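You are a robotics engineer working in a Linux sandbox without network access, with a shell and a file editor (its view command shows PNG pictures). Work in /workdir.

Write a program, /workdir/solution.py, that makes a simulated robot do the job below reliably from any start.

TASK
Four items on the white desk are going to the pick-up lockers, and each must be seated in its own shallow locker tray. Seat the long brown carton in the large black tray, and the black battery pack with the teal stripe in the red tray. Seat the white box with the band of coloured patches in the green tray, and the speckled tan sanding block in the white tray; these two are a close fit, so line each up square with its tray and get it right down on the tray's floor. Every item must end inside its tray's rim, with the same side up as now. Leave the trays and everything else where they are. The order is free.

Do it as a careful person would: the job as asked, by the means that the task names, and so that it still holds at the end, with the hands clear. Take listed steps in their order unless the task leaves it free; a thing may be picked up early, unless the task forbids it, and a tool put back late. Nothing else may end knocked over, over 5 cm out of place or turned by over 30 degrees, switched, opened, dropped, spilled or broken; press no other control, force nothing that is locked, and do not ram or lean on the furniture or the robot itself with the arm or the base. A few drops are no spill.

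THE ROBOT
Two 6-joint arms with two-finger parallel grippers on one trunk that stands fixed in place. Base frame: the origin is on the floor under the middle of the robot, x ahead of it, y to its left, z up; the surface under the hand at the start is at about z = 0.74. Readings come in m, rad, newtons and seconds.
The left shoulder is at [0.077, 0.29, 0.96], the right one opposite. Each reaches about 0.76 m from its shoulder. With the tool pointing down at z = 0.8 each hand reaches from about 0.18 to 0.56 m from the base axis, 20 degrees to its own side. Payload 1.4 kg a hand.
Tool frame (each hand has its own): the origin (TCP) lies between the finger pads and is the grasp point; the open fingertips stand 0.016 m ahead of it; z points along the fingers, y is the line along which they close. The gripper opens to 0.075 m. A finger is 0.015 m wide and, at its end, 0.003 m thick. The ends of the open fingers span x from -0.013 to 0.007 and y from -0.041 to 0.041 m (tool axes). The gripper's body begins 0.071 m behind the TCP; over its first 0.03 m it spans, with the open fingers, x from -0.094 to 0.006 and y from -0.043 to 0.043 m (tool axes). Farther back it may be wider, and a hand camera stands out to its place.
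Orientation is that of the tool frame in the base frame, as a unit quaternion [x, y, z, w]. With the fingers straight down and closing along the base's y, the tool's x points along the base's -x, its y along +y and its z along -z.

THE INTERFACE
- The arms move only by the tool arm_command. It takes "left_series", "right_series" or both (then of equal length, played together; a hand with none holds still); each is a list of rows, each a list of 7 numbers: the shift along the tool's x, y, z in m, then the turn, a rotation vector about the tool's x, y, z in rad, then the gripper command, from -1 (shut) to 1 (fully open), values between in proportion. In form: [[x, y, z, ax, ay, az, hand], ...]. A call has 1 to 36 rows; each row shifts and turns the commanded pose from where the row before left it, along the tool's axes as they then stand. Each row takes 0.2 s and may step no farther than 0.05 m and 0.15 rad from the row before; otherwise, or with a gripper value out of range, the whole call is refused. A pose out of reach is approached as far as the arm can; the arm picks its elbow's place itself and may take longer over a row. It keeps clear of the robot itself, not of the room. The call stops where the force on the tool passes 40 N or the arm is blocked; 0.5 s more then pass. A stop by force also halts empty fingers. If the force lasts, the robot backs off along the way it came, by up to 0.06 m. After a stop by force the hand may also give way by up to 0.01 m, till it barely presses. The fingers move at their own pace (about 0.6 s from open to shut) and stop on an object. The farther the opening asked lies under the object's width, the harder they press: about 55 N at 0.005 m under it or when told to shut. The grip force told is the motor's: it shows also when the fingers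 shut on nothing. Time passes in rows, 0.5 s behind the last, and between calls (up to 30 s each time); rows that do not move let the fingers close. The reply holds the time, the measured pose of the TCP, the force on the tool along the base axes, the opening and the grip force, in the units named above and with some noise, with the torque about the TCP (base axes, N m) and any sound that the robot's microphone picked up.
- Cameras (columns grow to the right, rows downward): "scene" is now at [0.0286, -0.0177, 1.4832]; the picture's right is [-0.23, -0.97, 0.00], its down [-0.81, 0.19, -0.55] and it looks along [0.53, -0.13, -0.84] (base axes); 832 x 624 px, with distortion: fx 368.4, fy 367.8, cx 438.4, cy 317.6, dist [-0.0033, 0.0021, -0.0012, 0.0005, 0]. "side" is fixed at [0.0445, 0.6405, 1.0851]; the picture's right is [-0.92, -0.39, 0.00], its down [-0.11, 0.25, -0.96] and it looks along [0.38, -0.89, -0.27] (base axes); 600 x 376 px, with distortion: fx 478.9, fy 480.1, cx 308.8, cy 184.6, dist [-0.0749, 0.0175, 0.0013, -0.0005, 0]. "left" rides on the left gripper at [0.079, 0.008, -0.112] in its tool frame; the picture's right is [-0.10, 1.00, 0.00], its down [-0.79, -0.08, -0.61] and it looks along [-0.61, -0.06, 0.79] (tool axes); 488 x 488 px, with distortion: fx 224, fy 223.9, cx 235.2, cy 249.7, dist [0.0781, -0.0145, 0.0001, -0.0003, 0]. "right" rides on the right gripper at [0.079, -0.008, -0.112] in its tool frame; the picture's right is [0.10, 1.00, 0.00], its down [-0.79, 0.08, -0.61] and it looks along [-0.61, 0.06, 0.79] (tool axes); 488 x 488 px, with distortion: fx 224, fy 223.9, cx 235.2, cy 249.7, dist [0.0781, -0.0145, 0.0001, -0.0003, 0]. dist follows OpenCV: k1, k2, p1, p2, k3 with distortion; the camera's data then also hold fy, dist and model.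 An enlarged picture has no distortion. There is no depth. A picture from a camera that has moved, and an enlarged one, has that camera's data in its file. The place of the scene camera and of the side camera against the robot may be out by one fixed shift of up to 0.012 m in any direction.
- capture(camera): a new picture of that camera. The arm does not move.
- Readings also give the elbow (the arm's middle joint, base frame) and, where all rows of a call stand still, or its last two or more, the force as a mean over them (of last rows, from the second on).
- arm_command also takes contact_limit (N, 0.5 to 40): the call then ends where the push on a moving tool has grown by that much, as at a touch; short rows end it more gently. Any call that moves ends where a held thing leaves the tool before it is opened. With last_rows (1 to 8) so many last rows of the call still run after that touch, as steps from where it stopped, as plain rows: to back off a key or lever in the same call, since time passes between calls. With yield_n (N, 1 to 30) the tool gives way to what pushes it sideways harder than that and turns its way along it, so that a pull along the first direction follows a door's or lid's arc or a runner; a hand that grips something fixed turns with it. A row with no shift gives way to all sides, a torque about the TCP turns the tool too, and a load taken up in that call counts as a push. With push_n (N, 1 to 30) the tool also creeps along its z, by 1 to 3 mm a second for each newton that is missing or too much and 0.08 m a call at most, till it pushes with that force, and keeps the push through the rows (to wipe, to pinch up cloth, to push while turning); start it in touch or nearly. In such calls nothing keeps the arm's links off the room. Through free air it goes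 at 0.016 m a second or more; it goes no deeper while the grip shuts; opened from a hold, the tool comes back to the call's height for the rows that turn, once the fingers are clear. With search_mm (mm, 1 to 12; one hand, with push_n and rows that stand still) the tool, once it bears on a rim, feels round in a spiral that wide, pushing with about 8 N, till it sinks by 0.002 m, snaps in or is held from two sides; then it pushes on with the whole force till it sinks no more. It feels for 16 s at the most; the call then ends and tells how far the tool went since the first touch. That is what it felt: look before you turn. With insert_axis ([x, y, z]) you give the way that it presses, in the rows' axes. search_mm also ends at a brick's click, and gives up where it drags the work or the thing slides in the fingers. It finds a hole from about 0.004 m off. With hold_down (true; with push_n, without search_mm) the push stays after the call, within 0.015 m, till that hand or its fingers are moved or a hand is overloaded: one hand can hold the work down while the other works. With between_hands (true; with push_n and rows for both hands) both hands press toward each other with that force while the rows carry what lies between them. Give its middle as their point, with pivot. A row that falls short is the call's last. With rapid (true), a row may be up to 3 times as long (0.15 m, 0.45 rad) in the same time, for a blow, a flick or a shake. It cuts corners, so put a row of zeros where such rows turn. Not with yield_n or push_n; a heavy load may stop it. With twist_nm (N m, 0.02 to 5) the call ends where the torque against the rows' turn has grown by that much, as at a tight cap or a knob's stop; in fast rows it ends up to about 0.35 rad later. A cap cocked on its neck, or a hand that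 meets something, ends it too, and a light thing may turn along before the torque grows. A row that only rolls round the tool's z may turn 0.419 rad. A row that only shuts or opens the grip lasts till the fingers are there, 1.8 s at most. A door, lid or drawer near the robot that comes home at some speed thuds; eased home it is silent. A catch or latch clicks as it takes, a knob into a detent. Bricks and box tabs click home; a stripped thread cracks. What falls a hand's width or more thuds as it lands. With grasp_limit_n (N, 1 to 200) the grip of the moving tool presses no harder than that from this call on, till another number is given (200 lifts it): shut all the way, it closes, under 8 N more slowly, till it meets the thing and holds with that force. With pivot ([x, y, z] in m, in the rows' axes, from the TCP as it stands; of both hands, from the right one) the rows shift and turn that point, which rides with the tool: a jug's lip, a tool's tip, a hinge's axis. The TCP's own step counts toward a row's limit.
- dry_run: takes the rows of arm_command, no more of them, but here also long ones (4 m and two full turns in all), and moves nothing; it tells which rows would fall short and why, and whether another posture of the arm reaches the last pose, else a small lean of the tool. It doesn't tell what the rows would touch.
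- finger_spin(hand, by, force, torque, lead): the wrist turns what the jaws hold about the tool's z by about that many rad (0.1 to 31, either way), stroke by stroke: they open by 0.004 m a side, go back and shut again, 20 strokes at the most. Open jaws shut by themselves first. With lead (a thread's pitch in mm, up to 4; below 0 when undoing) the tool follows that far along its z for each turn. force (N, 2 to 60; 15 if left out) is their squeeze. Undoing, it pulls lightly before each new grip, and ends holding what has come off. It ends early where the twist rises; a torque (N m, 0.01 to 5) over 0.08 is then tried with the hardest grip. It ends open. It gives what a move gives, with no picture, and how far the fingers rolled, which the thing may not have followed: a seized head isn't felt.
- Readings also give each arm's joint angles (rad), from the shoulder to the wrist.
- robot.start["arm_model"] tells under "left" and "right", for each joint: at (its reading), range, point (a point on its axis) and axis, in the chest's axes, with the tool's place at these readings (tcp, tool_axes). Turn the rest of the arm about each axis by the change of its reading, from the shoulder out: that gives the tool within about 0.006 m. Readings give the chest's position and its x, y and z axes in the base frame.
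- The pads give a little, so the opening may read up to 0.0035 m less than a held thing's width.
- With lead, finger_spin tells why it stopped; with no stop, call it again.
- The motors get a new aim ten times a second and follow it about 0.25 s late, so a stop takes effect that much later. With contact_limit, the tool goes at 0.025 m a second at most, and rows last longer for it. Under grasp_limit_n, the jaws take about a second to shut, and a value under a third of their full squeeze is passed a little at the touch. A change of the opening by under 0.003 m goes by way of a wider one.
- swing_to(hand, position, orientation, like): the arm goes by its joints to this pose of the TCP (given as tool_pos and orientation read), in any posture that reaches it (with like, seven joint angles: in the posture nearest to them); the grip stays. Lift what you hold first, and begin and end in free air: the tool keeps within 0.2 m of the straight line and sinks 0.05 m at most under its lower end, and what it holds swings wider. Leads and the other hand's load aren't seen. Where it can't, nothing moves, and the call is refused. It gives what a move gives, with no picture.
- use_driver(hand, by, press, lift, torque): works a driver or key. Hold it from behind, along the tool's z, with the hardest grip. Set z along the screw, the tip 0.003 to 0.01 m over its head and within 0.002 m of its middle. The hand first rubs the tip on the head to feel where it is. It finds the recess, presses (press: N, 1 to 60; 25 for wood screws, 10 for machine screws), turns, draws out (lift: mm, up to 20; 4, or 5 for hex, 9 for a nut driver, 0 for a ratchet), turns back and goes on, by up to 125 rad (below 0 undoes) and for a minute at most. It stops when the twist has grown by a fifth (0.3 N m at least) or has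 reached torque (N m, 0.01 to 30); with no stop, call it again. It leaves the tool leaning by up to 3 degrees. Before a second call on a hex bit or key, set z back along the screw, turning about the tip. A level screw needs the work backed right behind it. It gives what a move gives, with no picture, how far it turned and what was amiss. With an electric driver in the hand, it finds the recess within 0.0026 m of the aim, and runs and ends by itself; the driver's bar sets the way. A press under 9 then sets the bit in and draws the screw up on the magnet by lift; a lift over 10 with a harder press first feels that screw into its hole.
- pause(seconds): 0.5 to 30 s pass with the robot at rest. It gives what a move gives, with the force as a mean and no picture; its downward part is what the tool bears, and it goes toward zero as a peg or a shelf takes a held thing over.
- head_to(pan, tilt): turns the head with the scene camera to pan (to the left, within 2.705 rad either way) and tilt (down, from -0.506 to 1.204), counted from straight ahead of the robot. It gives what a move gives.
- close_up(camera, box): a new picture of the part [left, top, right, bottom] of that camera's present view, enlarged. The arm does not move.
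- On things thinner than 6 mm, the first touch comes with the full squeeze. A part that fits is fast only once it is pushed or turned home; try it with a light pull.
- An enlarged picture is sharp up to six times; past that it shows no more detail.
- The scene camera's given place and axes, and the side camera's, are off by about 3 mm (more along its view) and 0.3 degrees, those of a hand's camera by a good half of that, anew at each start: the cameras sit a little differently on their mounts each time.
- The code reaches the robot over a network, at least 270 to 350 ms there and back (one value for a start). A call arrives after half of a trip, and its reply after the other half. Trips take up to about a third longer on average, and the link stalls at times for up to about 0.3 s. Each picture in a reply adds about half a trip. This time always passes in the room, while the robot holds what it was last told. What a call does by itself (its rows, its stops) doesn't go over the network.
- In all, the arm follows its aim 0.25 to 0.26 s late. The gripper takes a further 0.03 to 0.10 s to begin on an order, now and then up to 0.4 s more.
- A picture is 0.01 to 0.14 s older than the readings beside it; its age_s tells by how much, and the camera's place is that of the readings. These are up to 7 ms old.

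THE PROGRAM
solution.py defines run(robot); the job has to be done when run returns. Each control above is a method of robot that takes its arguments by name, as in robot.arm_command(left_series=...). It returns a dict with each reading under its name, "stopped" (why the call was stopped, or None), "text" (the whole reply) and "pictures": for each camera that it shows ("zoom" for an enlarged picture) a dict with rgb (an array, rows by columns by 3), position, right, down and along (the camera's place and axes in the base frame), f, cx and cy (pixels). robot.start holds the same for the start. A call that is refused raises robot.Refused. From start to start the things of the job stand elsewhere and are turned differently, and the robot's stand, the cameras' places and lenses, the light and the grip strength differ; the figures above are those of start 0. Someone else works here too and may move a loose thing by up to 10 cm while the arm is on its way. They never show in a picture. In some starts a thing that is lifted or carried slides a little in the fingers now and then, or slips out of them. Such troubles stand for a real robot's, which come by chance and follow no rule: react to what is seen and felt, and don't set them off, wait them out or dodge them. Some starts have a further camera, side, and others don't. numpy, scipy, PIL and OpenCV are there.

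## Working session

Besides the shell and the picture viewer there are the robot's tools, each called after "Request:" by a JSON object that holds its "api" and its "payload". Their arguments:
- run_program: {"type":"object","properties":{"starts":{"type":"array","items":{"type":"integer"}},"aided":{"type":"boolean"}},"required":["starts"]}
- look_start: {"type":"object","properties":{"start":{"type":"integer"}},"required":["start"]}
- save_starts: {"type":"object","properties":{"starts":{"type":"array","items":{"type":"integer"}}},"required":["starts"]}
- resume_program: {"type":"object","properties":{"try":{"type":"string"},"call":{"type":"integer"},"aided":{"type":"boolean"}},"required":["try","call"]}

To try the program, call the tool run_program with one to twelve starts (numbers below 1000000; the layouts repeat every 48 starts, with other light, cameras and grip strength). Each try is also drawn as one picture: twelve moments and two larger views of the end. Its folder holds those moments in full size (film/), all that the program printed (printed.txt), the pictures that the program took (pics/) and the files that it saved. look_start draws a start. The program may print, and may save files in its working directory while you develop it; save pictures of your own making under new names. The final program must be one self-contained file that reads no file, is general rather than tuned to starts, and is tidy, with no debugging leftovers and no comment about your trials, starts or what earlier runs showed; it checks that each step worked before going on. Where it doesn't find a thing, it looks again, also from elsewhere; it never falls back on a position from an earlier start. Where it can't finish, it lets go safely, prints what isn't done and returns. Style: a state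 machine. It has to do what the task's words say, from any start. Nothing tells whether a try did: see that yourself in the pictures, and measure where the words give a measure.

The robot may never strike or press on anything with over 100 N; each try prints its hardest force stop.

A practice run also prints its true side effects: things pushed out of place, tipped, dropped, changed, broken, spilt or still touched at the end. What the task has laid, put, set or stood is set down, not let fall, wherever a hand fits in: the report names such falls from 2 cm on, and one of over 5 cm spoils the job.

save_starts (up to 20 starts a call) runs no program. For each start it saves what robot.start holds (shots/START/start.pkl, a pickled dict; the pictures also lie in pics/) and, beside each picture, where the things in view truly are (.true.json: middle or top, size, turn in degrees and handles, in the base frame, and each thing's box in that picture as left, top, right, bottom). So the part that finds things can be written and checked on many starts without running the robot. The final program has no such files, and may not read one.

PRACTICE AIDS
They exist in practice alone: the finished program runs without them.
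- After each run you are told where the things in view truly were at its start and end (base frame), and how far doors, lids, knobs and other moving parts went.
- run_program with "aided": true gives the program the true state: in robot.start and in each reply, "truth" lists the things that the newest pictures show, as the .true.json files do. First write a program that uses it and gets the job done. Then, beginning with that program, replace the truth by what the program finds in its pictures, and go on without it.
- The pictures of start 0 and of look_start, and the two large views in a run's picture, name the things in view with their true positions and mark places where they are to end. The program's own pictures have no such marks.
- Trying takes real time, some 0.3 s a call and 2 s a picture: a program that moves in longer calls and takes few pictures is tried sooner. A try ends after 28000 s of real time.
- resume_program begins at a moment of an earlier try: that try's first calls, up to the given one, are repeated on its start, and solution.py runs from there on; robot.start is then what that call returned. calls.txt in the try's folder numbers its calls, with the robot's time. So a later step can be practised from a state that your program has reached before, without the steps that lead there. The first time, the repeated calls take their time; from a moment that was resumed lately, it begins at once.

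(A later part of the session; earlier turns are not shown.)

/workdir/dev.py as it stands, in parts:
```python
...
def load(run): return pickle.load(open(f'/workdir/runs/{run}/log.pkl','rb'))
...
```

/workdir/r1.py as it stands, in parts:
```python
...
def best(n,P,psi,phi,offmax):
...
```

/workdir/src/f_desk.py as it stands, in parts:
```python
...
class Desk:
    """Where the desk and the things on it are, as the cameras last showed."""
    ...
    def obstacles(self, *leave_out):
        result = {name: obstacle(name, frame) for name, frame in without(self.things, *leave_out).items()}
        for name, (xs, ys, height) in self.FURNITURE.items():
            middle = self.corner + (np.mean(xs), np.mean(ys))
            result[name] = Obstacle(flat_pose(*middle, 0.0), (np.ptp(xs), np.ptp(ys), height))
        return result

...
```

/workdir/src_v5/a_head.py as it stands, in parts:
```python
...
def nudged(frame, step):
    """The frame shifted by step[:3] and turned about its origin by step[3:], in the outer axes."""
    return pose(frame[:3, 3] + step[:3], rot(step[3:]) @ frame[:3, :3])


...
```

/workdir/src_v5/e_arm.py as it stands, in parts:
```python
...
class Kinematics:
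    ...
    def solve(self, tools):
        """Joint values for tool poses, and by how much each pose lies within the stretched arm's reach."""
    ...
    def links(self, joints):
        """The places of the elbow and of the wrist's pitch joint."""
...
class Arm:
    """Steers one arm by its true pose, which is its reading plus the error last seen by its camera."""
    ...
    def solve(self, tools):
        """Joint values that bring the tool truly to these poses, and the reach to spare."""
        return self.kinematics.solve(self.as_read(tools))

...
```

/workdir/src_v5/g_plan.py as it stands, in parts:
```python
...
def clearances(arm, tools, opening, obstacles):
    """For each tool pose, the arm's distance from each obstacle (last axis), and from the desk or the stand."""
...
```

View /workdir/runs/017_start30/film.png

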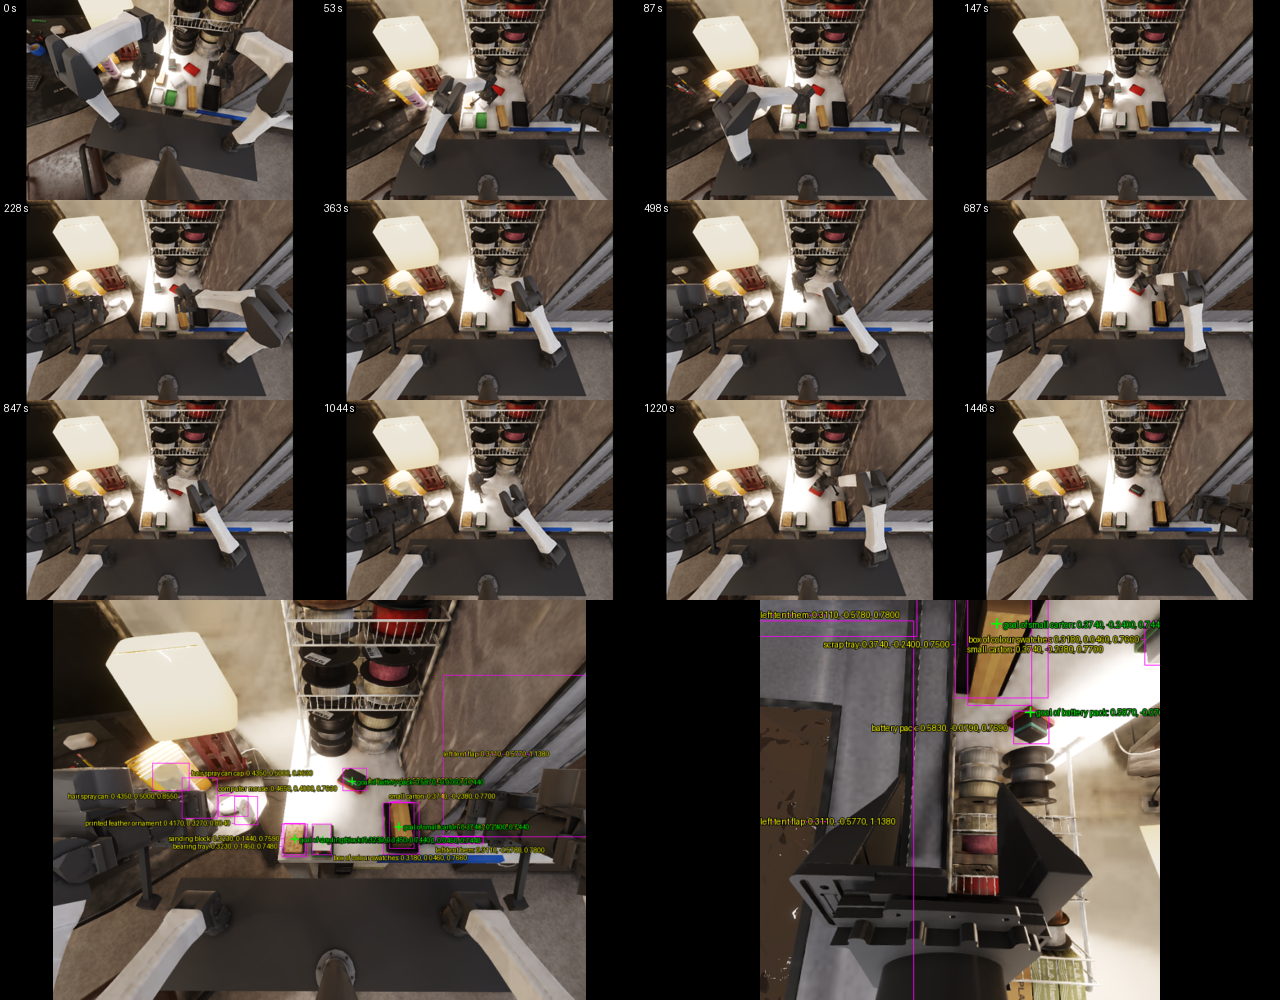

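```bash
cd /workdir && cat dev.py p1.py p3.py p4.py
```

```text
import glob, pickle, time, json, os
for f in sorted(glob.glob('/workdir/src/[a-y]_*.py')): exec(compile(open(f).read(),f,'exec'))
np.set_printoptions(precision=4,suppress=True,linewidth=200)
NAMES={'small carton':'carton','battery pack':'battery','box of colour swatches':'white box','sanding block':'sanding block','scrap tray':'black tray','reject tray':'red tray','pass tray':'green tray','bearing tray':'white tray'}
def truth_poses(tr,T=None):
    T={} if T is None else T
    for t in tr or []:
        if t['name'] in NAMES and 'centre' in t:
            n=NAMES[t['name']]; T[n]=flat_pose(*t['centre'][:2],np.radians(t['yaw']+(90 if n=='battery' else 0)),t['centre'][2]-SHAPES[n].size[2]/2 if t['foot_top_z'][0]>0.7415 else 0.74)
    return T
def draw(view,camera,things,scale=1,col=(0,255,255),img=None):
    im=cv2.resize(view.rgb[:,:,::-1].astype('uint8'),None,fx=scale,fy=scale,interpolation=cv2.INTER_CUBIC) if img is None else img
    if img is None and view.hidden.any():
        cs,_=cv2.findContours(cv2.resize(view.hidden,None,fx=scale,fy=scale,interpolation=0),cv2.RETR_LIST,cv2.CHAIN_APPROX_SIMPLE); cv2.drawContours(im,cs,-1,(255,100,0),1)
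    for n,f in things.items():
        P=Pieces(view,camera,{n:f},things)
        for p,t in zip(P.pixels,P.tangent):
            a,b=[tuple(np.rint(((p+s*t*0.4+0.5)*scale-0.5)*16).astype(int).tolist()) for s in(-1,1)]
            cv2.line(im,a,b,col,1,cv2.LINE_AA,4)
    return im
def tile(ims,cols):
    h=max(i.shape[0] for i in ims); w=max(i.shape[1] for i in ims)
    ims=[np.pad(i,((0,h-i.shape[0]),(0,w-i.shape[1]),(0,0))) for i in ims]
    while len(ims)%cols: ims.append(ims[0]*0)
    return np.vstack([np.hstack(ims[i:i+cols]) for i in range(0,len(ims),cols)])
def perr(a,b):
    return np.r_[(a[:3,3]-b[:3,3])*1000,np.degrees(fold(yaw_of(a)-yaw_of(b)))].round(1)
def shot_truth(s):
    T={}
    for f in glob.glob(f'/workdir/shots/{s}/pics/*.true.json'):
        tr=json.load(open(f))['things']; truth_poses(tr,T)
        for t in tr:
            if 'top' in t and t['name'] in NAMES and NAMES[t['name']] not in T: T[NAMES[t['name']]]=flat_pose(*t['top'][:2],np.radians(t['yaw']))
    return T
def load(run): return pickle.load(open(f'/workdir/runs/{run}/log.pkl','rb'))
def entry_view(e):
    if e['kind']=='search':
        v=View(e['pic'],e['mount']); v.camera=e['camera']; return v,v.camera
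    v=View(e['pic'],e['mount']); hide_palm(v); hide_fingers(v,e['opening'])
    return v,nudged(v.camera@inverse(v.mount),e['error'])@v.mount
def show(L,idx,cols=3,scale=1,gamma=0.75,out='v/a.png',overlay=True):
    ims=[]
    for i in idx:
        v,c=entry_view(L[i]); v.rgb=255*(v.rgb/255)**gamma; im=draw(v,c,L[i]['things'] if overlay else {},scale=scale); cv2.putText(im,str(i),(5,20),0,0.7,(0,0,255),2); ims.append(im)
    cv2.imwrite(out,tile(ims,cols))
from dev import *
import sys
class R: pass
for s in range(20):
    r=R(); r.start=pickle.load(open(f'shots/{s}/start.pkl','rb')); arms=[Arm(r,h) for h in('left','right')]
    T=shot_truth(s); d=Desk(); d.things=dict(T)
    nominal={0:(0,0),1:(.05,.05),2:(.05,.05),3:(.05,.1),4:(.05,0),5:(.1,0),6:(0,0),7:(.05,0),8:(.05,0),9:(.05,.05),10:(.05,0),11:(.1,.05),12:(.05,.05),13:(0,.05),14:(.05,.05),15:(0,0),16:(.05,.05),17:(.05,0),18:(0,0),19:(.05,0)}[s]
    d.corner=np.array([.242,.151])+nominal
    o=f'{s:2d} '; t0=time.time()
    for n in('white box','sanding block','carton','battery'):
        o+=n[-5:]+':'
        for leg in range(3):
            P=Planner(d,n); m=P.best_move(arms,arms,relay=leg==0)
            if m is None: o+=' NONE'; break
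            z=m.hold[:3,2]; sk=np.degrees(min(gap(m.pick,m.hold)[1],gap(END_FOR_END@m.pick,m.hold)[1]))
            o+=f' {m.arm.side[0]}{np.degrees(np.arctan2(z[0],-z[2])):.0f}/{m.hold[0,3]*1000:.0f}/s{sk:.0f}/r{m.arm.solve(d.things[n]@m.pick)[1]*1000:.0f} c{m.cost:.0f}'
            if m.spot is None: d.things[n]=P.seatings(m.arm,m.hold[None])[1][0]; d.things[n]=flat_pose(*d.things[n][:2,3],yaw_of(d.things[n]),.744); break
            d.things[n]=m.spot; o+=' >'
        o+=' | '
    print(o,f'{time.time()-t0:.0f}s',flush=True)
from dev import *
import sys
np.set_printoptions(precision=1)
class R: pass
run,i,n=sys.argv[1],int(sys.argv[2]),sys.argv[3]
L=load(run); e=L[i]
r=R(); r.start=pickle.load(open(f'shots/{int(run.split("start")[1])%48}/start.pkl','rb')); arms=[Arm(r,h) for h in('left','right')]
for a in arms:
    for x in L[:i]:
        if x['kind']=='look' and x['side']==a.side: a.error=x['error']
d=Desk(); d.corner=e['corner']; d.things=dict(e['things']); P=Planner(d,n)
print(d.things[n][:3,3]*1000,np.degrees(Rotation.from_matrix(d.things[n][:3,:3]).as_euler('xyz')),(corners_of(n,d.things[n])[:4,2]-DESK_Z)*1000)
for a in arms:
    pk=P.picks(a); st=P.seatings(a,P.holds); print(a.side,'picks',np.isfinite(pk[0]).sum(),pk[0].min(),'seats',np.isfinite(st[0]).sum(),'both',(pk[0]+st[0]).min())
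    for m,g in P.direct_moves(a,pk,st)[:3]:
        tool=d.things[n]@m.pick; print('  ',m.cost,P.approach(a,tool) is not None,P.carry(a,m.hold,tool@inverse(m.hold),g) is not None)
m=P.best_move(arms,arms); print(m and (m.arm.side,m.cost,m.spot))
exec(open('p3.py').read().split('for a in arms:\n    pk')[0])
for a in arms:
    centres,axes=np.tile(np.eye(4),(2,len(P.holds),1,1,1)); centres[:,0,:3,3],axes[:,0,:3,:3]=P.holds[:,:3,3],P.holds[:,:3,:3]
    o=centres@SKEWS[0]@axes; o=np.concatenate([o,END_FOR_END@o],axis=1); T=(d.things[n]@o).reshape(-1,4,4)
    j,sp=a.solve(T); ok=(sp>.003)&(a.kinematics.play(j)>.05); idx=np.flatnonzero(ok)
    ob=d.obstacles(*d.trays_under(n,d.things[n])); ap,ab=clearances(a,T[idx],FULL_OPENING,ob)
    k=list(ob).index(n); other=np.delete(ap,k,1); sc=np.minimum(other.min(1),3*ap[:,k]); print(a.side,len(idx))
    for b in np.argsort(-sc)[:4]: print('  hold',idx[b]//50,'skew',idx[b]%25,{kk:round(v*1000,1) for kk,v in zip(ob,ap[b]) if v<.012},ab[b]*1000)
```

```bash
cd /workdir && export OMP_NUM_THREADS=1 OPENBLAS_NUM_THREADS=1 && cat > f1.py <<'E'
from dev import *
np.set_printoptions(precision=1)
class R: pass
r=R(); r.start=pickle.load(open('shots/13/start.pkl','rb')); arms={h:Arm(r,h) for h in('left','right')}
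L=load('017_start30')
print(L[0]['corner'],L[0]['corner']*1000)
for i,e in enumerate(L):
    if e['kind']!='look' or e['side']!='right' or e['name']!='battery': continue
    a=arms['right']; a.error=e['error']; d=Desk(); d.corner=e['corner']; d.things=dict(e['things'])
    tool=nudged(e['reading'],e['error'])
    if tool[1,3]>-0.03: continue
    ob=d.obstacles('battery'); ap,ab=clearances(a,tool[None],0.056,ob)
    j=a.kinematics.solve(e['reading'])[0]; el,wr=a.kinematics.links(j)
    print(i,e['call'],'tool',tool[:3,3]*1000,'elbow',el*1000,'wrist',wr*1000,np.degrees(j),{k:round(v*1000) for k,v in zip(ob,ap[0]) if v<0.04})
E
python f1.py; grep -n "STOPPED" -A16 runs/017_start30/out.txt | grep -E "STOP|elbow" | cut -c1-200; ls runs/017_start30 runs/017_start30/film
```

```text
[0.2 0.2] [250. 198.]
52 249 tool [597.  -35.7 814.3] elbow [ 255.3 -208.8 1137.5] wrist [ 454.3 -116.1 1013.2] [ 25.   47.8  85.5  -5.4  11.9 -14.1] {}
53 252 tool [594.8 -63.6 809.8] elbow [ 260.  -226.1 1140. ] wrist [ 463.1 -151.1 1010.6] [ 20.3  47.   87.6  -4.   21.8 -23.4] {'red tray': 38, 'tent': 37}
54 255 tool [600.4 -85.7 814.9] elbow [ 264.6 -240.8 1140.3] wrist [ 475.9 -179.7 1016.8] [ 16.1  47.   86.1   0.5  30.2 -33.1] {'tent': 20}
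55 262 tool [591.  -86.5 805.1] elbow [ 264.7 -241.9 1140.5] wrist [ 468.  -184.3 1002.9] [ 15.8  46.9  90.   -4.1  31.6 -33.6] {'carton': 35, 'red tray': 34, 'tent': 19}
56 270 tool [596.3 -88.  808.6] elbow [ 265.6 -242.9 1139.9] wrist [ 470.2 -186.2 1003.7] [ 15.5  47.1  89.3  -4.3  31.  -33. ] {'carton': 39, 'red tray': 37, 'tent': 18}
57 277 tool [597.2 -89.5 807.4] elbow [ 266.1 -243.7 1139.5] wrist [ 469.5 -188.2 1001.1] [ 15.3  47.2  89.9  -5.3  30.8 -33.2] {'carton': 38, 'red tray': 36, 'tent': 17}
58 286 tool [605.6 -87.2 810.1] elbow [ 267.4 -244.2 1138.3] wrist [ 469.5 -189.9  997.4] [ 15.   47.5  90.2  -8.   31.  -33.2] {'red tray': 39, 'tent': 16}
59 295 tool [599.3 -85.6 827.3] elbow [ 253.6 -246.5 1152.5] wrist [ 461.7 -189.  1022.2] [ 15.4  43.2  91.6  -3.8  30.5 -33.2] {'tent': 18}
60 298 tool [596.  -84.9 823.9] elbow [ 254.3 -247.5 1152. ] wrist [ 459.9 -192.1 1016.8] [ 15.1  43.4  92.8  -4.9  31.7 -33.8] {'tent': 17}
61 305 tool [596.8 -89.6 817.7] elbow [ 256.4 -249.  1150.5] wrist [ 458.6 -196.7 1009.1] [ 14.5  43.9  94.   -7.1  32.  -33.9] {'tent': 15}
64 310 tool [593.6 -91.  820.4] elbow [ 257.  -248.9 1149.9] wrist [ 460.7 -196.1 1010.9] [ 14.5  44.   93.2  -6.   31.6 -33.5] {'tent': 15}
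65 318 tool [581.1 -84.3 823.1] elbow [ 255.  -245.5 1150.9] wrist [ 466.6 -186.4 1026.9] [ 15.6  43.7  89.5   3.3  31.  -31.9] {'tent': 20}
66 321 tool [599.8 -80.7 829.1] elbow [ 257.6 -245.7 1148.5] wrist [ 465.7 -188.7 1017.8] [ 15.3  44.5  90.5  -4.7  31.9 -32.6] {'tent': 18}
67 331 tool [592.  -59.5 798.5] elbow [ 257.5 -229.5 1143.8] wrist [ 449.6 -161.   995.4] [ 19.6  45.9  93.9  -9.8  22.8 -23.3] {'black tray': 38, 'red tray': 28, 'tent': 35}
68 334 tool [583.9 -37.6 794.3] elbow [ 251.  -213.2 1143.6] wrist [ 432.2 -130.8  988.8] [ 24.4  46.   95.7 -15.3  14.2 -14.9] {'red tray': 33}
88 427 tool [596.  -37.2 804. ] elbow [ 256.4 -208.4 1136.2] wrist [ 452.9 -116.8 1007.3] [ 25.   48.2  86.3  -5.7  12.2 -16. ] {'red tray': 35}
89 431 tool [592.3 -65.2 809.1] elbow [ 257.7 -226.  1142.3] wrist [ 457.8 -151.2 1008.3] [ 20.5  46.4  89.5  -5.9  20.9 -24.1] {'carton': 40, 'red tray': 37, 'tent': 38}
90 434 tool [596.3 -87.3 811.2] elbow [ 263.2 -241.2 1141.8] wrist [ 470.4 -181.4 1011. ] [ 16.1  46.5  88.5  -2.   30.3 -33.7] {'red tray': 40, 'tent': 20}
91 441 tool [594.6 -89.  803. ] elbow [ 264.5 -241.9 1140.7] wrist [ 465.  -185.1  998.6] [ 15.8  46.8  91.2  -6.3  30.1 -32.5] {'carton': 33, 'red tray': 31, 'black tray': 39, 'tent': 19}
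92 448 tool [594.  -87.8 802.4] elbow [ 265.  -242.8 1140.4] wrist [ 463.5 -187.5  994.9] [ 15.6  46.9  92.1  -7.8  31.  -32.8] {'carton': 33, 'red tray': 31, 'black tray': 37, 'tent': 18}
93 455 tool [593.6 -88.7 802.1] elbow [ 265.9 -243.8 1139.8] wrist [ 465.1 -189.5  995. ] [ 15.2  47.1  91.7  -7.   31.4 -33.3] {'carton': 33, 'red tray': 31, 'black tray': 37, 'tent': 17}
94 470 tool [589.3 -88.3 821.2] elbow [ 255.8 -245.  1150. ] wrist [ 461.7 -187.3 1016.2] [ 15.7  44.   91.8  -3.4  30.4 -33.4] {'carton': 39, 'tent': 19}
95 473 tool [596.6 -89.1 822.8] elbow [ 257.1 -245.9 1149. ] wrist [ 463.  -189.4 1014.8] [ 15.3  44.3  91.6  -5.7  31.3 -33.1] {'tent': 17}
96 487 tool [581.3 -91.5 806.7] elbow [ 257.3 -244.2 1148.4] wrist [ 460.5 -186.8 1010.4] [ 15.8  44.5  92.4  -2.9  30.9 -32.1] {'carton': 26, 'red tray': 36, 'tent': 18}
97 490 tool [596.9 -87.2 820.3] elbow [ 258.2 -244.6 1147.7] wrist [ 463.1 -187.5 1012.1] [ 15.6  44.7  91.5  -6.3  31.2 -32.6] {'tent': 18}
98 497 tool [596.3 -88.4 818. ] elbow [ 261.3 -245.  1144.8] wrist [ 463.8 -189.8 1004.9] [ 15.2  45.6  91.8  -7.2  31.8 -32.5] {'carton': 40, 'tent': 17}
99 504 tool [570.2 -78.2 788.8] elbow [ 254.1 -228.5 1146.6] wrist [ 436.1 -161.5  985.3] [ 20.2  45.   98.5 -13.9  22.  -23.1] {'carton': 10, 'red tray': 26, 'black tray': 21, 'tent': 35}
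100 508 tool [564.1 -43.7 795. ] elbow [ 245.5 -213.2 1148.7] wrist [ 423.7 -129.9  990.7] [ 25.1  44.4  98.1 -15.2  16.  -18. ] {'red tray': 26}
121 608 tool [596.7 -60.7 821.3] elbow [ 258.5 -225.2 1141.2] wrist [ 467.2 -146.7 1023.2] [ 20.6  46.7  85.   -0.9  20.9 -22.8] {'tent': 38}
122 611 tool [598.9 -81.4 822.7] elbow [ 263.6 -241.2 1141.4] wrist [ 477.8 -179.5 1023.2] [ 16.1  46.6  85.1   1.5  31.4 -32.6] {'tent': 20}
123 618 tool [593.5 -81.9 808.8] elbow [ 264.5 -242.9 1141. ] wrist [ 468.7 -185.9 1004.3] [ 15.6  46.8  89.8  -4.7  32.5 -32.3] {'carton': 38, 'red tray': 38, 'tent': 18}
124 625 tool [588.1 -85.2 803.6] elbow [ 264.1 -244.9 1142. ] wrist [ 464.8 -190.9  999.1] [ 15.1  46.5  91.8  -6.4  32.9 -32.5] {'carton': 31, 'red tray': 33, 'black tray': 36, 'tent': 17}
125 633 tool [593.3 -86.4 806.6] elbow [ 264.1 -245.4 1142. ] wrist [ 465.5 -191.5 1000. ] [ 15.   46.4  91.6  -7.4  32.2 -32.4] {'carton': 35, 'red tray': 35, 'black tray': 39, 'tent': 16}
126 642 tool [602.7 -85.1 809. ] elbow [ 265.  -245.1 1141.1] wrist [ 464.2 -191.8  996. ] [ 15.   46.7  92.2 -10.9  31.6 -32.6] {'red tray': 37, 'tent': 16}
127 645 tool [600.1 -86.1 804.7] elbow [ 265.8 -245.2 1140.3] wrist [ 460.8 -193.4  988.8] [ 14.9  47.   93.7 -12.8  31.7 -32.8] {'carton': 39, 'red tray': 33, 'black tray': 37, 'tent': 16}
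128 648 tool [599.1 -84.8 805.2] elbow [ 266.5 -245.1 1139.6] wrist [ 460.6 -193.6  987. ] [ 14.9  47.2  93.8 -13.   32.4 -32.7] {'carton': 39, 'red tray': 33, 'black tray': 36, 'tent': 16}
129 654 tool [593.2 -83.3 808.3] elbow [ 264.  -244.9 1142.1] wrist [ 463.  -191.3  996.7] [ 15.1  46.4  92.5  -8.4  32.6 -32.6] {'carton': 36, 'red tray': 37, 'black tray': 39, 'tent': 17}
130 661 tool [590.3 -88.  798.1] elbow [ 263.8 -245.3 1142.4] wrist [ 461.8 -192.1  995.5] [ 15.   46.3  93.   -7.9  31.4 -32.8] {'carton': 31, 'red tray': 27, 'black tray': 31, 'tent': 16}
131 672 tool [587.4 -88.  827.2] elbow [ 251.3 -246.7 1154.5] wrist [ 462.8 -187.9 1030.2] [ 15.5  42.6  90.7  -0.1  29.9 -32.9] {'tent': 19}
132 675 tool [603.2 -94.2 834.4] elbow [ 253.1 -248.3 1153.3] wrist [ 461.6 -192.6 1022.7] [ 15.   43.   92.   -6.4  30.5 -32.4] {'tent': 14}
133 682 tool [595.1 -88.6 814.5] elbow [ 260.8 -243.7 1144.9] wrist [ 463.2 -187.1 1005.5] [ 15.6  45.6  91.7  -6.1  31.1 -33. ] {'carton': 39, 'tent': 18}
134 689 tool [593.9 -87.9 808.6] elbow [ 263.1 -244.  1142.7] wrist [ 462.1 -189.1  997.8] [ 15.4  46.2  92.6  -7.9  31.6 -32.6] {'carton': 35, 'red tray': 37, 'tent': 17}
135 696 tool [595.3 -88.  809. ] elbow [ 263.5 -244.9 1142.5] wrist [ 462.6 -191.1  997.3] [ 15.1  46.3  92.6  -8.4  31.8 -32.5] {'carton': 36, 'red tray': 37, 'tent': 17}
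136 714 tool [598.  -65.8 815.8] elbow [ 257.4 -231.4 1144.5] wrist [ 450.9 -164.3  997.3] [ 19.1  45.7  93.8 -13.1  22.6 -23.5] {'tent': 33}
137 717 tool [603.7 -45.6 809.2] elbow [ 253.  -219.1 1144.2] wrist [ 442.1 -140.   997.3] [ 22.7  45.8  93.6 -15.4  17.8 -20.1] {'red tray': 37}
156 803 tool [600.6 -37.9 809.9] elbow [ 259.6 -212.1 1134.6] wrist [ 460.8 -123.6 1010.9] [ 23.7  48.6  84.5  -4.5  15.9 -18.3] {'red tray': 40}
157 806 tool [597.4 -56.5 809.4] elbow [ 260.6 -223.4 1138.4] wrist [ 462.6 -146.4 1008.3] [ 20.9  47.5  87.3  -5.3  21.4 -22.7] {'red tray': 38, 'tent': 40}
158 809 tool [601.6 -74.2 808.3] elbow [ 264.1 -234.5 1138.8] wrist [ 468.  -169.1 1005.6] [ 17.8  47.4  88.3  -5.3  27.6 -28.5] {'red tray': 37, 'tent': 26}
159 812 tool [593.2 -84.7 805.4] elbow [ 264.7 -240.8 1140.1] wrist [ 471.  -181.2 1007.7] [ 16.1  47.   88.4  -1.6  31.7 -34.6] {'carton': 40, 'red tray': 34, 'tent': 20}
160 819 tool [596.9 -86.7 802.3] elbow [ 265.2 -241.4 1139.8] wrist [ 466.4 -184.1  998.9] [ 15.9  47.1  90.6  -6.4  30.2 -32.1] {'carton': 36, 'red tray': 31, 'black tray': 40, 'tent': 19}
161 828 tool [594.7 -86.8 800.2] elbow [ 265.5 -242.5 1139.8] wrist [ 465.7 -186.5  996.9] [ 15.6  47.1  91.2  -6.6  31.  -32.5] {'carton': 34, 'red tray': 29, 'black tray': 37, 'tent': 18}
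162 835 tool [596.  -86.8 801.7] elbow [ 266.  -243.5 1139.6] wrist [ 466.6 -188.7  996.9] [ 15.3  47.2  91.1  -6.8  31.4 -32.7] {'carton': 36, 'red tray': 30, 'black tray': 38, 'tent': 17}
163 844 tool [601.5 -86.9 803.7] elbow [ 267.  -244.4 1138.8] wrist [ 464.7 -191.4  991.3] [ 15.   47.4  92.1 -10.3  31.4 -33. ] {'red tray': 32, 'black tray': 39, 'tent': 16}
164 847 tool [603.8 -87.1 804. ] elbow [ 268.4 -244.6 1137.4] wrist [ 463.2 -192.9  985.6] [ 14.9  47.8  92.9 -12.8  31.5 -32.9] {'red tray': 33, 'black tray': 39, 'tent': 15}
165 855 tool [608.7 -86.8 820.3] elbow [ 254.2 -246.  1151.8] wrist [ 457.9 -189.4 1014.1] [ 15.5  43.4  93.4  -6.6  30.4 -31.7] {'tent': 18}
166 858 tool [597.5 -94.7 814.7] elbow [ 249.7 -250.4 1156.8] wrist [ 444.8 -199.5 1005.1] [ 14.6  41.8  98.9 -11.4  31.8 -31.7] {'carton': 38, 'tent': 13}
167 865 tool [600.9 -93.3 814.5] elbow [ 251.9 -249.9 1154.8] wrist [ 447.3 -199.1 1003.5] [ 14.6  42.5  98.1 -11.7  32.3 -32.3] {'tent': 13}
168 872 tool [599.6 -93.6 808.2] elbow [ 254.  -249.2 1152.7] wrist [ 447.4 -198.6  998.9] [ 14.7  43.1  98.2 -11.9  31.9 -31.7] {'carton': 38, 'red tray': 37, 'tent': 13}
169 881 tool [ 591.7 -102.9  824.9] elbow [ 242.1 -254.6 1164. ] wrist [ 443.5 -204.5 1020.7] [ 14.   39.4  99.   -6.5  31.3 -32.4] {'tent': 10}
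170 884 tool [603.  -97.8 827.3] elbow [ 247.9 -253.2 1159. ] wrist [ 447.7 -203.5 1013.3] [ 14.   41.1  97.9 -10.   32.4 -32.5] {'tent': 10}
171 892 tool [599.6 -90.8 813.3] elbow [ 253.7 -249.7 1153.1] wrist [ 446.9 -199.7  998.8] [ 14.5  43.   98.5 -12.4  33.1 -32. ] {'tent': 13}
172 908 tool [591.  -83.7 807.8] elbow [ 249.  -244.2 1156. ] wrist [ 433.6 -189.7  993. ] [ 16.4  42.1 101.9 -16.4  28.4 -25.9] {'carton': 25, 'red tray': 37, 'black tray': 35, 'tent': 21}
173 911 tool [590.4 -59.5 807.2] elbow [ 245.1 -230.6 1155.4] wrist [ 425.8 -163.   993. ] [ 20.5  42.3 101.6 -18.6  22.6 -21. ] {'carton': 38, 'red tray': 38, 'black tray': 36, 'tent': 37}
174 915 tool [594.  -39.1 815.1] elbow [ 242.6 -220.  1153.8] wrist [ 422.6 -141.2  995.6] [ 23.6  42.8  99.8 -19.8  17.3 -15.6] {}
194 999 tool [589.9 -34.9 809. ] elbow [ 252.9 -210.3 1140.5] wrist [ 448.8 -119.3 1010.2] [ 24.9  46.9  88.   -6.4  14.2 -17.3] {'red tray': 39}
195 1002 tool [588.1 -50.4 810.6] elbow [ 253.8 -221.2 1144.3] wrist [ 450.8 -141.3 1008.6] [ 22.1  45.8  90.5  -7.6  20.  -21.3] {'red tray': 39}
196 1005 tool [587.5 -72.  804. ] elbow [ 258.2 -232.8 1144.2] wrist [ 456.2 -165.7 1003.2] [ 18.7  45.8  92.   -7.1  26.6 -27. ] {'carton': 30, 'red tray': 33, 'black tray': 37, 'tent': 30}
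197 1008 tool [588.5 -86.9 808.5] elbow [ 258.3 -241.6 1146.8] wrist [ 460.  -182.3 1007.5] [ 16.4  45.   92.3  -5.4  30.4 -32.5] {'carton': 32, 'red tray': 37, 'tent': 21}
198 1015 tool [589.3 -89.8 801.4] elbow [ 260.2 -241.2 1144.8] wrist [ 456.5 -183.6  997.2] [ 16.4  45.6  94.   -8.5  29.7 -31.5] {'carton': 27, 'red tray': 30, 'black tray': 35, 'tent': 21}
199 1018 tool [588.6 -87.2 778.9] elbow [ 269.8 -237.8 1133.8] wrist [ 455.1 -183.   971.7] [ 16.5  48.8  94.9 -13.4  29.6 -31. ] {'carton': 25, 'red tray': 9, 'black tray': 13, 'tent': 21}
200 1028 tool [592.6 -93.  855.6] elbow [ 240.4 -248.7 1164.1] wrist [ 456.4 -187.3 1049.3] [ 15.9  39.4  91.5   0.   29.5 -30.9] {'tent': 17}
292:   STOPPED 311 stopped in row 3 (right hand): the arm was blocked (forearm on something outside); the commanded pose is now the measured one t: 451.9
300-left_elbow: [-0.128
757:   STOPPED 848 stopped in row 9 (right hand): the arm was blocked (forearm on something outside); the commanded pose is now the measured one t: 1196.4
765-left_elbow: [-0.128, 
runs/017_start30:
calls.txt
film
film.png
log.pkl
moves.pkl
out.txt
pics
printed.txt
solution.py

runs/017_start30/film:
00_0s.png
01_53s.png
02_87s.png
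03_147s.png
04_228s.png
05_363s.png
06_498s.png
07_687s.png
08_847s.png
09_1044s.png
10_1220s.png
11_1446s.png
```

```bash
cd /workdir && export OMP_NUM_THREADS=1 OPENBLAS_NUM_THREADS=1 && cat > f2.py <<'E'
from dev import *
import re
np.set_printoptions(precision=1)
class R: pass
r=R(); r.start=pickle.load(open('shots/13/start.pkl','rb')); a=Arm(r,'right'); K=a.kinematics
rows=[]
for d in sorted(glob.glob('runs/0*/moves.pkl')):
    run=d.split('/')[1]
    try: L=load(run)
    except Exception: continue
    can=None
    for e in L:
        for t in e.get('truth') or []:
            if t['name']=='hair spray can': can=np.array(t['centre'][:2])
        if can is not None: break
    if can is None: continue
    shift=can-(0.435,0.45); tc=np.array([0.311,-0.355])+shift
    est=next((e['corner'] for e in L if e['corner'] is not None),None)
    M=pickle.load(open(d,'rb')); best=[]
    for m in M:
        if m['side']!='right': continue
        el,wr=K.links(m['q1']); s=np.linspace(0,1,101)[:,None]; P=el+(wr-el)*s
        dx=np.maximum(tc[0]-P[:,0],0); dy=np.maximum(P[:,1]-tc[1],0); D=np.hypot(dx,dy); k=D.argmin()
        best.append((D[k]*1000,k,np.degrees(m['c1']-m['q1'])[0],np.degrees(m['q1'][0]),P[k,2]*1000,m['t']))
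    if best:
        best.sort(); print(run,shift*1000,'corner err',None if est is None else (est-shift-(0.242,0.151))*1000,[np.array(b) for b in best[:1]])
        rows+=[(run,)+b for b in best if b[0]<85]
print()
for x in sorted(rows,key=lambda x:-x[1])[::3]: print(x[0],np.array(x[1:]))
E
python f2.py
```

```text
009_start0 [0. 0.] corner err [-4. -1.] [array([  87.5,   51. ,   -0. ,    7.5, 1125.5,  227.6])]
009_start12 [50. 50.] corner err [-6.  3.] [array([  78.5,   51. ,   -0.1,   14.1, 1108.6,  284.2])]
009_start3 [ 50. 100.] corner err [-6. -1.] [array([  65. ,   64. ,   -0.3,   20.8, 1098.1,  263.1])]
009_start5 [100.   0.] corner err [-10.  -1.] [array([  80.2,   67. ,   -0.1,    4.1, 1065.4,  303.6])]
011_start10 [50.  0.] corner err [0. 7.] [array([  87.3,   65. ,   -0.4,    6.2, 1103.9,  247.5])]
011_start11 [100.  50.] corner err [ 2. -1.] [array([  91.8,   74. ,   -0.2,   14.3, 1089.6,  241.4])]
011_start16 [50. 50.] corner err [-8. -5.] [array([  80.3,   48. ,   -0.3,   14.5, 1091.9,  309.9])]
011_start19 [50.  0.] corner err [-4.  5.] [array([  56.7,   47. ,   -7.1,    0.3, 1099.7,  572.5])]
011_start7 [50.  0.] corner err [16.  3.] [array([  81.1,   10. ,   -0. ,    5. , 1043.6,  313. ])]
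011_start8 [50.  0.] corner err [ 2. -5.] [array([ 127.9,   15. ,   -0.4,   14.3, 1085.9,  502.9])]
012_start1 [50. 50.] corner err [ 2. -1.] [array([  61.2,   37. ,   -0.2,   10.7, 1110.8,  421.9])]
012_start13 [ 0. 50.] corner err [ 4. -5.] [array([  73.8,   38. ,    0. ,   15.9, 1129.8,  233.5])]
012_start16 [50. 50.] corner err [-8. -5.] [array([  75.7,   52. ,    0. ,   13.6, 1113.2,  261.6])]
012_start19 [50.  0.] corner err [-4.  5.] [array([  86.8,   51. ,   -0.2,    6.1, 1093.8,  523.5])]
012_start2 [50. 50.] corner err [-8.  3.] [array([  81. ,   64. ,    0.1,   14.6, 1104.1,  333.7])]
012_start4 [50.  0.] corner err [ 0. -1.] [array([  86. ,   74. ,   -0.2,    5.9, 1093.2,  341.3])]
012_start6 [0. 0.] corner err [6. 1.] [array([  85.6,   34. ,   -0.2,    7.1, 1137.4,  238.2])]
012_start9 [50. 50.] corner err [-4.  1.] [array([  55.5,   21. ,   -6.9,    9.6, 1060.1,  437.9])]
013_start1 [50. 50.] corner err [2. 1.] [array([  49.7,   65. ,   -0.4,    8.5, 1077.3,  340.1])]
013_start14 [50. 50.] corner err [-10.  -3.] [array([  70.9,   51. ,   -0.2,   12.7, 1114.4,  294.2])]
013_start15 [0. 0.] corner err [10. -5.] [array([  99.9,  100. ,   -0. ,    9.1, 1042.9,  334.4])]
013_start17 [50.  0.] corner err [ 0. -5.] [array([  81.4,   68. ,   -0.2,    5. , 1114.5,  292.9])]
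013_start18 [0. 0.] corner err [6. 7.] [array([  95.9,   93. ,   -0.1,    9.5, 1058.7,  289.9])]
013_start19 [50.  0.] corner err [-4.  5.] [array([  83.9,   54. ,    0.1,    5.5, 1120.2,  677.2])]
013_start7 [50.  0.] corner err [16.  3.] [array([  84.2,    9. ,   -0.2,    5.6, 1042.8,  439.4])]
013_start9 [50. 50.] corner err [-4.  1.] [array([  70.4,   23. ,   -0.3,   12.5, 1077.9,  479.2])]
014_start48 [0. 0.] corner err [-4.  9.] [array([  74.5,   54. ,   -0. ,    4.5, 1113.1,  446.2])]
014_start50 [50. 50.] corner err [ 8. -1.] [array([  79.8,   64. ,   -0.3,   14.4, 1109.5,  496.3])]
014_start52 [50.  0.] corner err [0. 1.] [array([  79.5,   60. ,   -0.2,    4.7, 1131.1,  471.6])]
014_start62 [50. 50.] corner err [ 0. -5.] [array([  71.1,   43. ,    0.1,   12.7, 1131.8,  573.8])]
015_start100 [50.  0.] corner err None [array([ 287.9,  100. ,    0.5,   -0.7, 1264.8,   15.2])]
015_start101 [100.   0.] corner err None [array([ 335.8,  100. ,   -0.4,    0.2, 1264. ,   18. ])]
015_start102 [0. 0.] corner err None [array([ 238. ,  100. ,   -0.4,    0.2, 1265.1,   16.6])]
015_start103 [50.  0.] corner err None [array([ 285. ,  100. ,    0.1,   -0.2, 1264.2,   16.1])]
015_start104 [50.  0.] corner err None [array([ 286.2,  100. ,   -1.2,    1. , 1264.3,   16.1])]
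015_start105 [50. 50.] corner err None [array([ 280.9,  100. ,    0.2,   -0.4, 1265. ,   15.5])]
015_start106 [50.  0.] corner err None [array([ 286.7,  100. ,   -0.8,    0.7, 1265. ,   15.2])]
015_start107 [100.  50.] corner err None [array([ 331.3,  100. ,    1.2,   -1. , 1265.1,   18.8])]
015_start96 [0. 0.] corner err None [array([ 238.7,  100. ,    0.1,   -0.3, 1264. ,   16.3])]
015_start97 [50. 50.] corner err None [array([ 280.6,  100. ,    1.8,   -2. , 1264.6,   15.4])]
015_start98 [50. 50.] corner err None [array([ 282.8,  100. ,   -0.5,    0.4, 1263.7,   17.5])]
015_start99 [ 50. 100.] corner err None [array([ 282. ,  100. ,    0.5,   -0.7, 1263.9,   18.6])]
016_start20 [50.  0.] corner err [78.  7.] [array([  69.4,   18. ,   -0.1,    2.7, 1066.6,  494.3])]
016_start21 [ 50. 100.] corner err [-2.  5.] [array([  75.3,   88. ,   -0.1,   22.8, 1041.7,  319. ])]
016_start22 [50. 50.] corner err [-8. -1.] [array([  68.3,   51. ,   -0.1,   12.1, 1114.6,  292.4])]
016_start23 [50. 50.] corner err [4. 9.] [array([  97.7,   32. ,   -0.1,   18. , 1092.6,  400.8])]
016_start24 [50.  0.] corner err [-8.  1.] [array([  83. ,   58. ,    0.1,    5.4, 1107.4,  270.1])]
016_start25 [50. 50.] corner err [-2. -1.] [array([  67.5,   40. ,   -0.1,   12. , 1116.2,  301.5])]
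017_start26 [ 50. 100.] corner err [-8. -3.] [array([  78.3,   82. ,   -0.1,   23.4, 1074.4,  259.9])]
017_start27 [ 0. 50.] corner err [8. 3.] [array([ 116.1,  100. ,   -0.2,   26.2, 1039.5,  292.6])]
017_start28 [0. 0.] corner err [ 6. -1.] [array([  95.1,   64. ,   -0.5,    9.3, 1114.5,  370.7])]
017_start29 [ 0. 50.] corner err [-2.  9.] [array([  82.6,   58. ,   -0.3,   18.1, 1124.4,  331.1])]
017_start30 [ 0. 50.] corner err [ 8. -3.] [array([  65.6,   24. ,    0.8,   14. , 1124.1, 1241.7])]
017_start31 [100. 100.] corner err [-6. -3.] [array([  64.2,   77. ,    0. ,   17.7, 1056.5,  304.6])]
017_start68 [50.  0.] corner err [4. 5.] [array([  73.2,   16. ,   -0.1,    3.5, 1061.5,  422.1])]

017_start29 [  84.9   61.    -0.2   18.6 1145.4  356.2]
014_start52 [  84.6   67.    -0.1    5.7 1113.5  511.5]
013_start19 [  84.3   47.    -0.     5.6 1078.7  667.2]
014_start52 [  84.2   62.    -0.     5.6 1082.   541.1]
013_start19 [  83.9   54.     0.1    5.5 1120.2  677.2]
014_start52 [  83.8   65.    -0.2    5.5 1100.6  528. ]
014_start52 [  83.6   67.    -0.     5.5 1112.8  509.1]
014_start52 [  83.4   69.    -0.3    5.4 1133.2  498.5]
014_start52 [  83.2   64.    -0.3    5.4 1096.4  533.1]
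016_start24 [  83.    58.     0.1    5.4 1107.4  270.1]
017_start29 [  82.6   58.    -0.3   18.1 1124.4  331.1]
009_start5 [  81.9   68.    -0.2    4.4 1092.5  295.4]
012_start2 [  81.6   65.    -0.2   14.8 1099.2  331.3]
013_start17 [  81.5   66.    -0.1    5.1 1090.9  306.2]
014_start50 [  81.5   63.    -0.2   14.7 1105.4  504.5]
013_start17 [  81.4   68.    -0.2    5.  1114.5  292.9]
012_start2 [  81.    64.     0.1   14.6 1104.1  333.7]
009_start5 [  80.5   68.    -0.3    4.2 1087.   298.9]
014_start50 [  80.3   64.    -0.1   14.5 1105.8  499.7]
011_start16 [  80.3   48.    -0.3   14.5 1091.9  309.9]
012_start16 [  80.2   57.     0.    14.5 1135.7  278.1]
014_start52 [  79.8   57.    -0.3    4.7 1102.6  462.8]
014_start52 [  79.5   60.    -0.2    4.7 1131.1  471.6]
016_start21 [  79.4   87.     0.2   23.6 1038.1  331.4]
009_start12 [  79.2   50.     0.    14.3 1091.9  289. ]
017_start26 [  79.1   81.    -0.    23.6 1072.5  262.1]
013_start9 [  78.8   78.     0.1   14.2 1117.3  364.4]
012_start16 [  78.8   54.     0.2   14.2 1108.6  265.1]
009_start12 [  78.5   51.    -0.1   14.1 1108.6  284.2]
013_start9 [  77.5   75.    -0.2   14.  1084.9  352. ]
016_start21 [  76.1   87.     0.2   23.  1037.7  323.6]
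012_start9 [  75.8   63.     0.4   13.6 1078.6  301.1]
017_start30 [  75.6   15.     1.2   16.4 1122.7 1420.3]
016_start21 [  75.3   88.    -0.1   22.8 1041.7  319. ]
012_start13 [  75.    33.     0.    16.2 1121.6  238.3]
017_start30 [  74.8   16.     1.2   16.2 1122.6 1418. ]
013_start9 [  74.8   21.    -0.4   13.4 1081.4  472.8]
017_start30 [  74.6   12.    -0.3   16.1 1119.3 1201.8]
017_start30 [  74.5   13.    -0.4   16.1 1124.9  624.3]
014_start48 [  74.5   54.    -0.     4.5 1113.1  446.2]
017_start30 [  74.3   13.    -0.9   16.  1123.2  627.8]
012_start13 [  74.2   40.    -0.1   16.  1131.9  227.8]
017_start30 [  74.1   13.    -1.4   16.  1122.2  382.5]
017_start30 [  73.8   13.    -2.1   15.9 1122.4  385.1]
013_start9 [  73.6   18.     0.1   13.2 1063.   498.4]
017_start30 [  73.6   15.    -1.1   15.9 1122.9 1005.7]
017_start30 [  73.5   23.     1.2   15.9 1137.4 1435.2]
017_start30 [  73.3   13.    -2.7   15.8 1122.7  387.6]
017_start68 [  73.3   15.    -0.     3.5 1058.3  428.5]
017_start68 [  73.2   16.    -0.1    3.5 1061.5  422.1]
017_start30 [  73.1   13.    -2.5   15.8 1121.1 1161.8]
017_start30 [  72.9   13.    -2.7   15.7 1123.2  878.8]
016_start20 [  72.8   20.    -0.     3.4 1070.1  508.7]
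013_start9 [  72.7   20.     0.1   13.  1073.6  494.3]
017_start30 [  72.6   17.    -0.5   15.6 1129.   457. ]
017_start30 [  72.6   13.    -3.3   15.6 1122.1  392.7]
017_start30 [  72.4   17.    -0.6   15.6 1129.8  459.6]
017_start30 [  72.3   13.    -3.5   15.6 1123.3  881.4]
013_start14 [  72.2   50.     0.2   12.9 1111.5  298.7]
017_start30 [  72.1   15.    -2.    15.5 1121.9  971.5]
017_start30 [  72.    13.    -4.1   15.5 1121.3 1171.2]
016_start20 [  71.9   20.    -0.     3.2 1069.5  511.1]
017_start30 [  71.7   16.    -2.2   15.4 1124.6  701. ]
017_start30 [  71.6   15.    -2.9   15.4 1121.1  976.4]
017_start30 [  71.6   13.    -4.6   15.4 1121.9  400.9]
016_start20 [  71.4   21.     0.3    3.1 1073.2  499. ]
017_start30 [  71.3   17.    -2.    15.3 1126.3  673.7]
017_start30 [  71.2   13.    -4.5   15.3 1121.2  647.5]
017_start30 [  71.2   13.    -5.1   15.3 1121.1 1176.2]
013_start9 [  71.1   23.    -0.2   12.7 1076.7  484.6]
017_start30 [  71.    17.    -2.6   15.3 1125.   678. ]
017_start30 [  70.9   13.    -4.9   15.2 1121.1  650. ]
017_start30 [  70.7   13.    -5.7   15.2 1121.3 1179.5]
017_start30 [  70.4   15.    -4.4   15.1 1120.8  984.7]
017_start30 [  70.3   19.    -2.    15.1 1126.4  433.8]
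017_start30 [  70.2   16.    -3.1   15.1 1124.4  681.1]
017_start30 [  70.2   15.    -5.    15.1 1121.1  988.1]
017_start30 [  70.1   14.    -6.4   15.1 1119.6 1184.5]
017_start30 [  70.    13.    -6.    15.  1120.9  656.2]
017_start30 [  69.9   19.    -0.8   15.  1127.6  962.3]
017_start30 [  69.9   13.    -6.3   15.  1119.7 1188.1]
016_start22 [  69.9   49.     0.    12.4 1110.6  299.1]
017_start30 [  69.8   15.    -6.8   15.  1120.3  936.7]
017_start30 [  69.8   14.    -6.7   15.  1122.4  904.3]
017_start30 [  69.7   14.    -6.7   15.  1122.2  900.8]
017_start30 [  69.5   15.    -5.5   14.9 1121.   990.6]
017_start30 [  69.4   19.    -3.    14.9 1124.9  437.6]
017_start30 [  69.3   13.    -6.4   14.9 1117.7 1192.8]
016_start25 [  68.8   40.     0.2   12.2 1113.6  304.9]
017_start30 [  68.7   19.    -3.8   14.7 1124.4  440.4]
017_start30 [  68.3   23.    -0.1   14.6 1121.9 1208.6]
017_start30 [  68.2   21.    -0.2   14.6 1120.9 1223.9]
017_start30 [  67.9   18.    -4.4   14.5 1124.9  449.4]
017_start30 [  67.7   21.    -0.4   14.5 1119.2 1256.3]
017_start30 [  67.4   22.     0.7   14.4 1121.6 1250. ]
017_start30 [  66.5   23.     0.8   14.2 1122.7 1246.9]
017_start30 [  65.6   26.     0.6   14.  1126.8 1237.7]
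009_start3 [  65.2   65.    -0.6   20.9 1101.   259.7]
012_start9 [  64.3   28.     0.    11.4 1101.3  462.1]
012_start1 [  63.8   41.     0.4   11.3 1116.2  427.8]
012_start9 [  62.8   27.    -2.    11.1 1093.6  449.1]
012_start9 [  62.    25.    -1.3   10.9 1086.6  446.1]
011_start19 [  61.7   46.    -0.1    1.3 1103.7  581.7]
012_start9 [  60.5   23.    -1.3   10.6 1077.4  398. ]
012_start9 [  59.4   23.    -4.    10.4 1076.9  406.6]
012_start9 [  58.1   23.    -5.5   10.2 1076.4  412.1]
012_start9 [  57.5   24.    -7.1   10.  1074.2  427.2]
012_start9 [  57.3   23.    -6.8   10.  1076.   418.3]
011_start19 [  56.7   47.    -7.1    0.3 1099.7  572.5]
013_start1 [  54.3   66.    -0.5    9.4 1093.   359.1]
```

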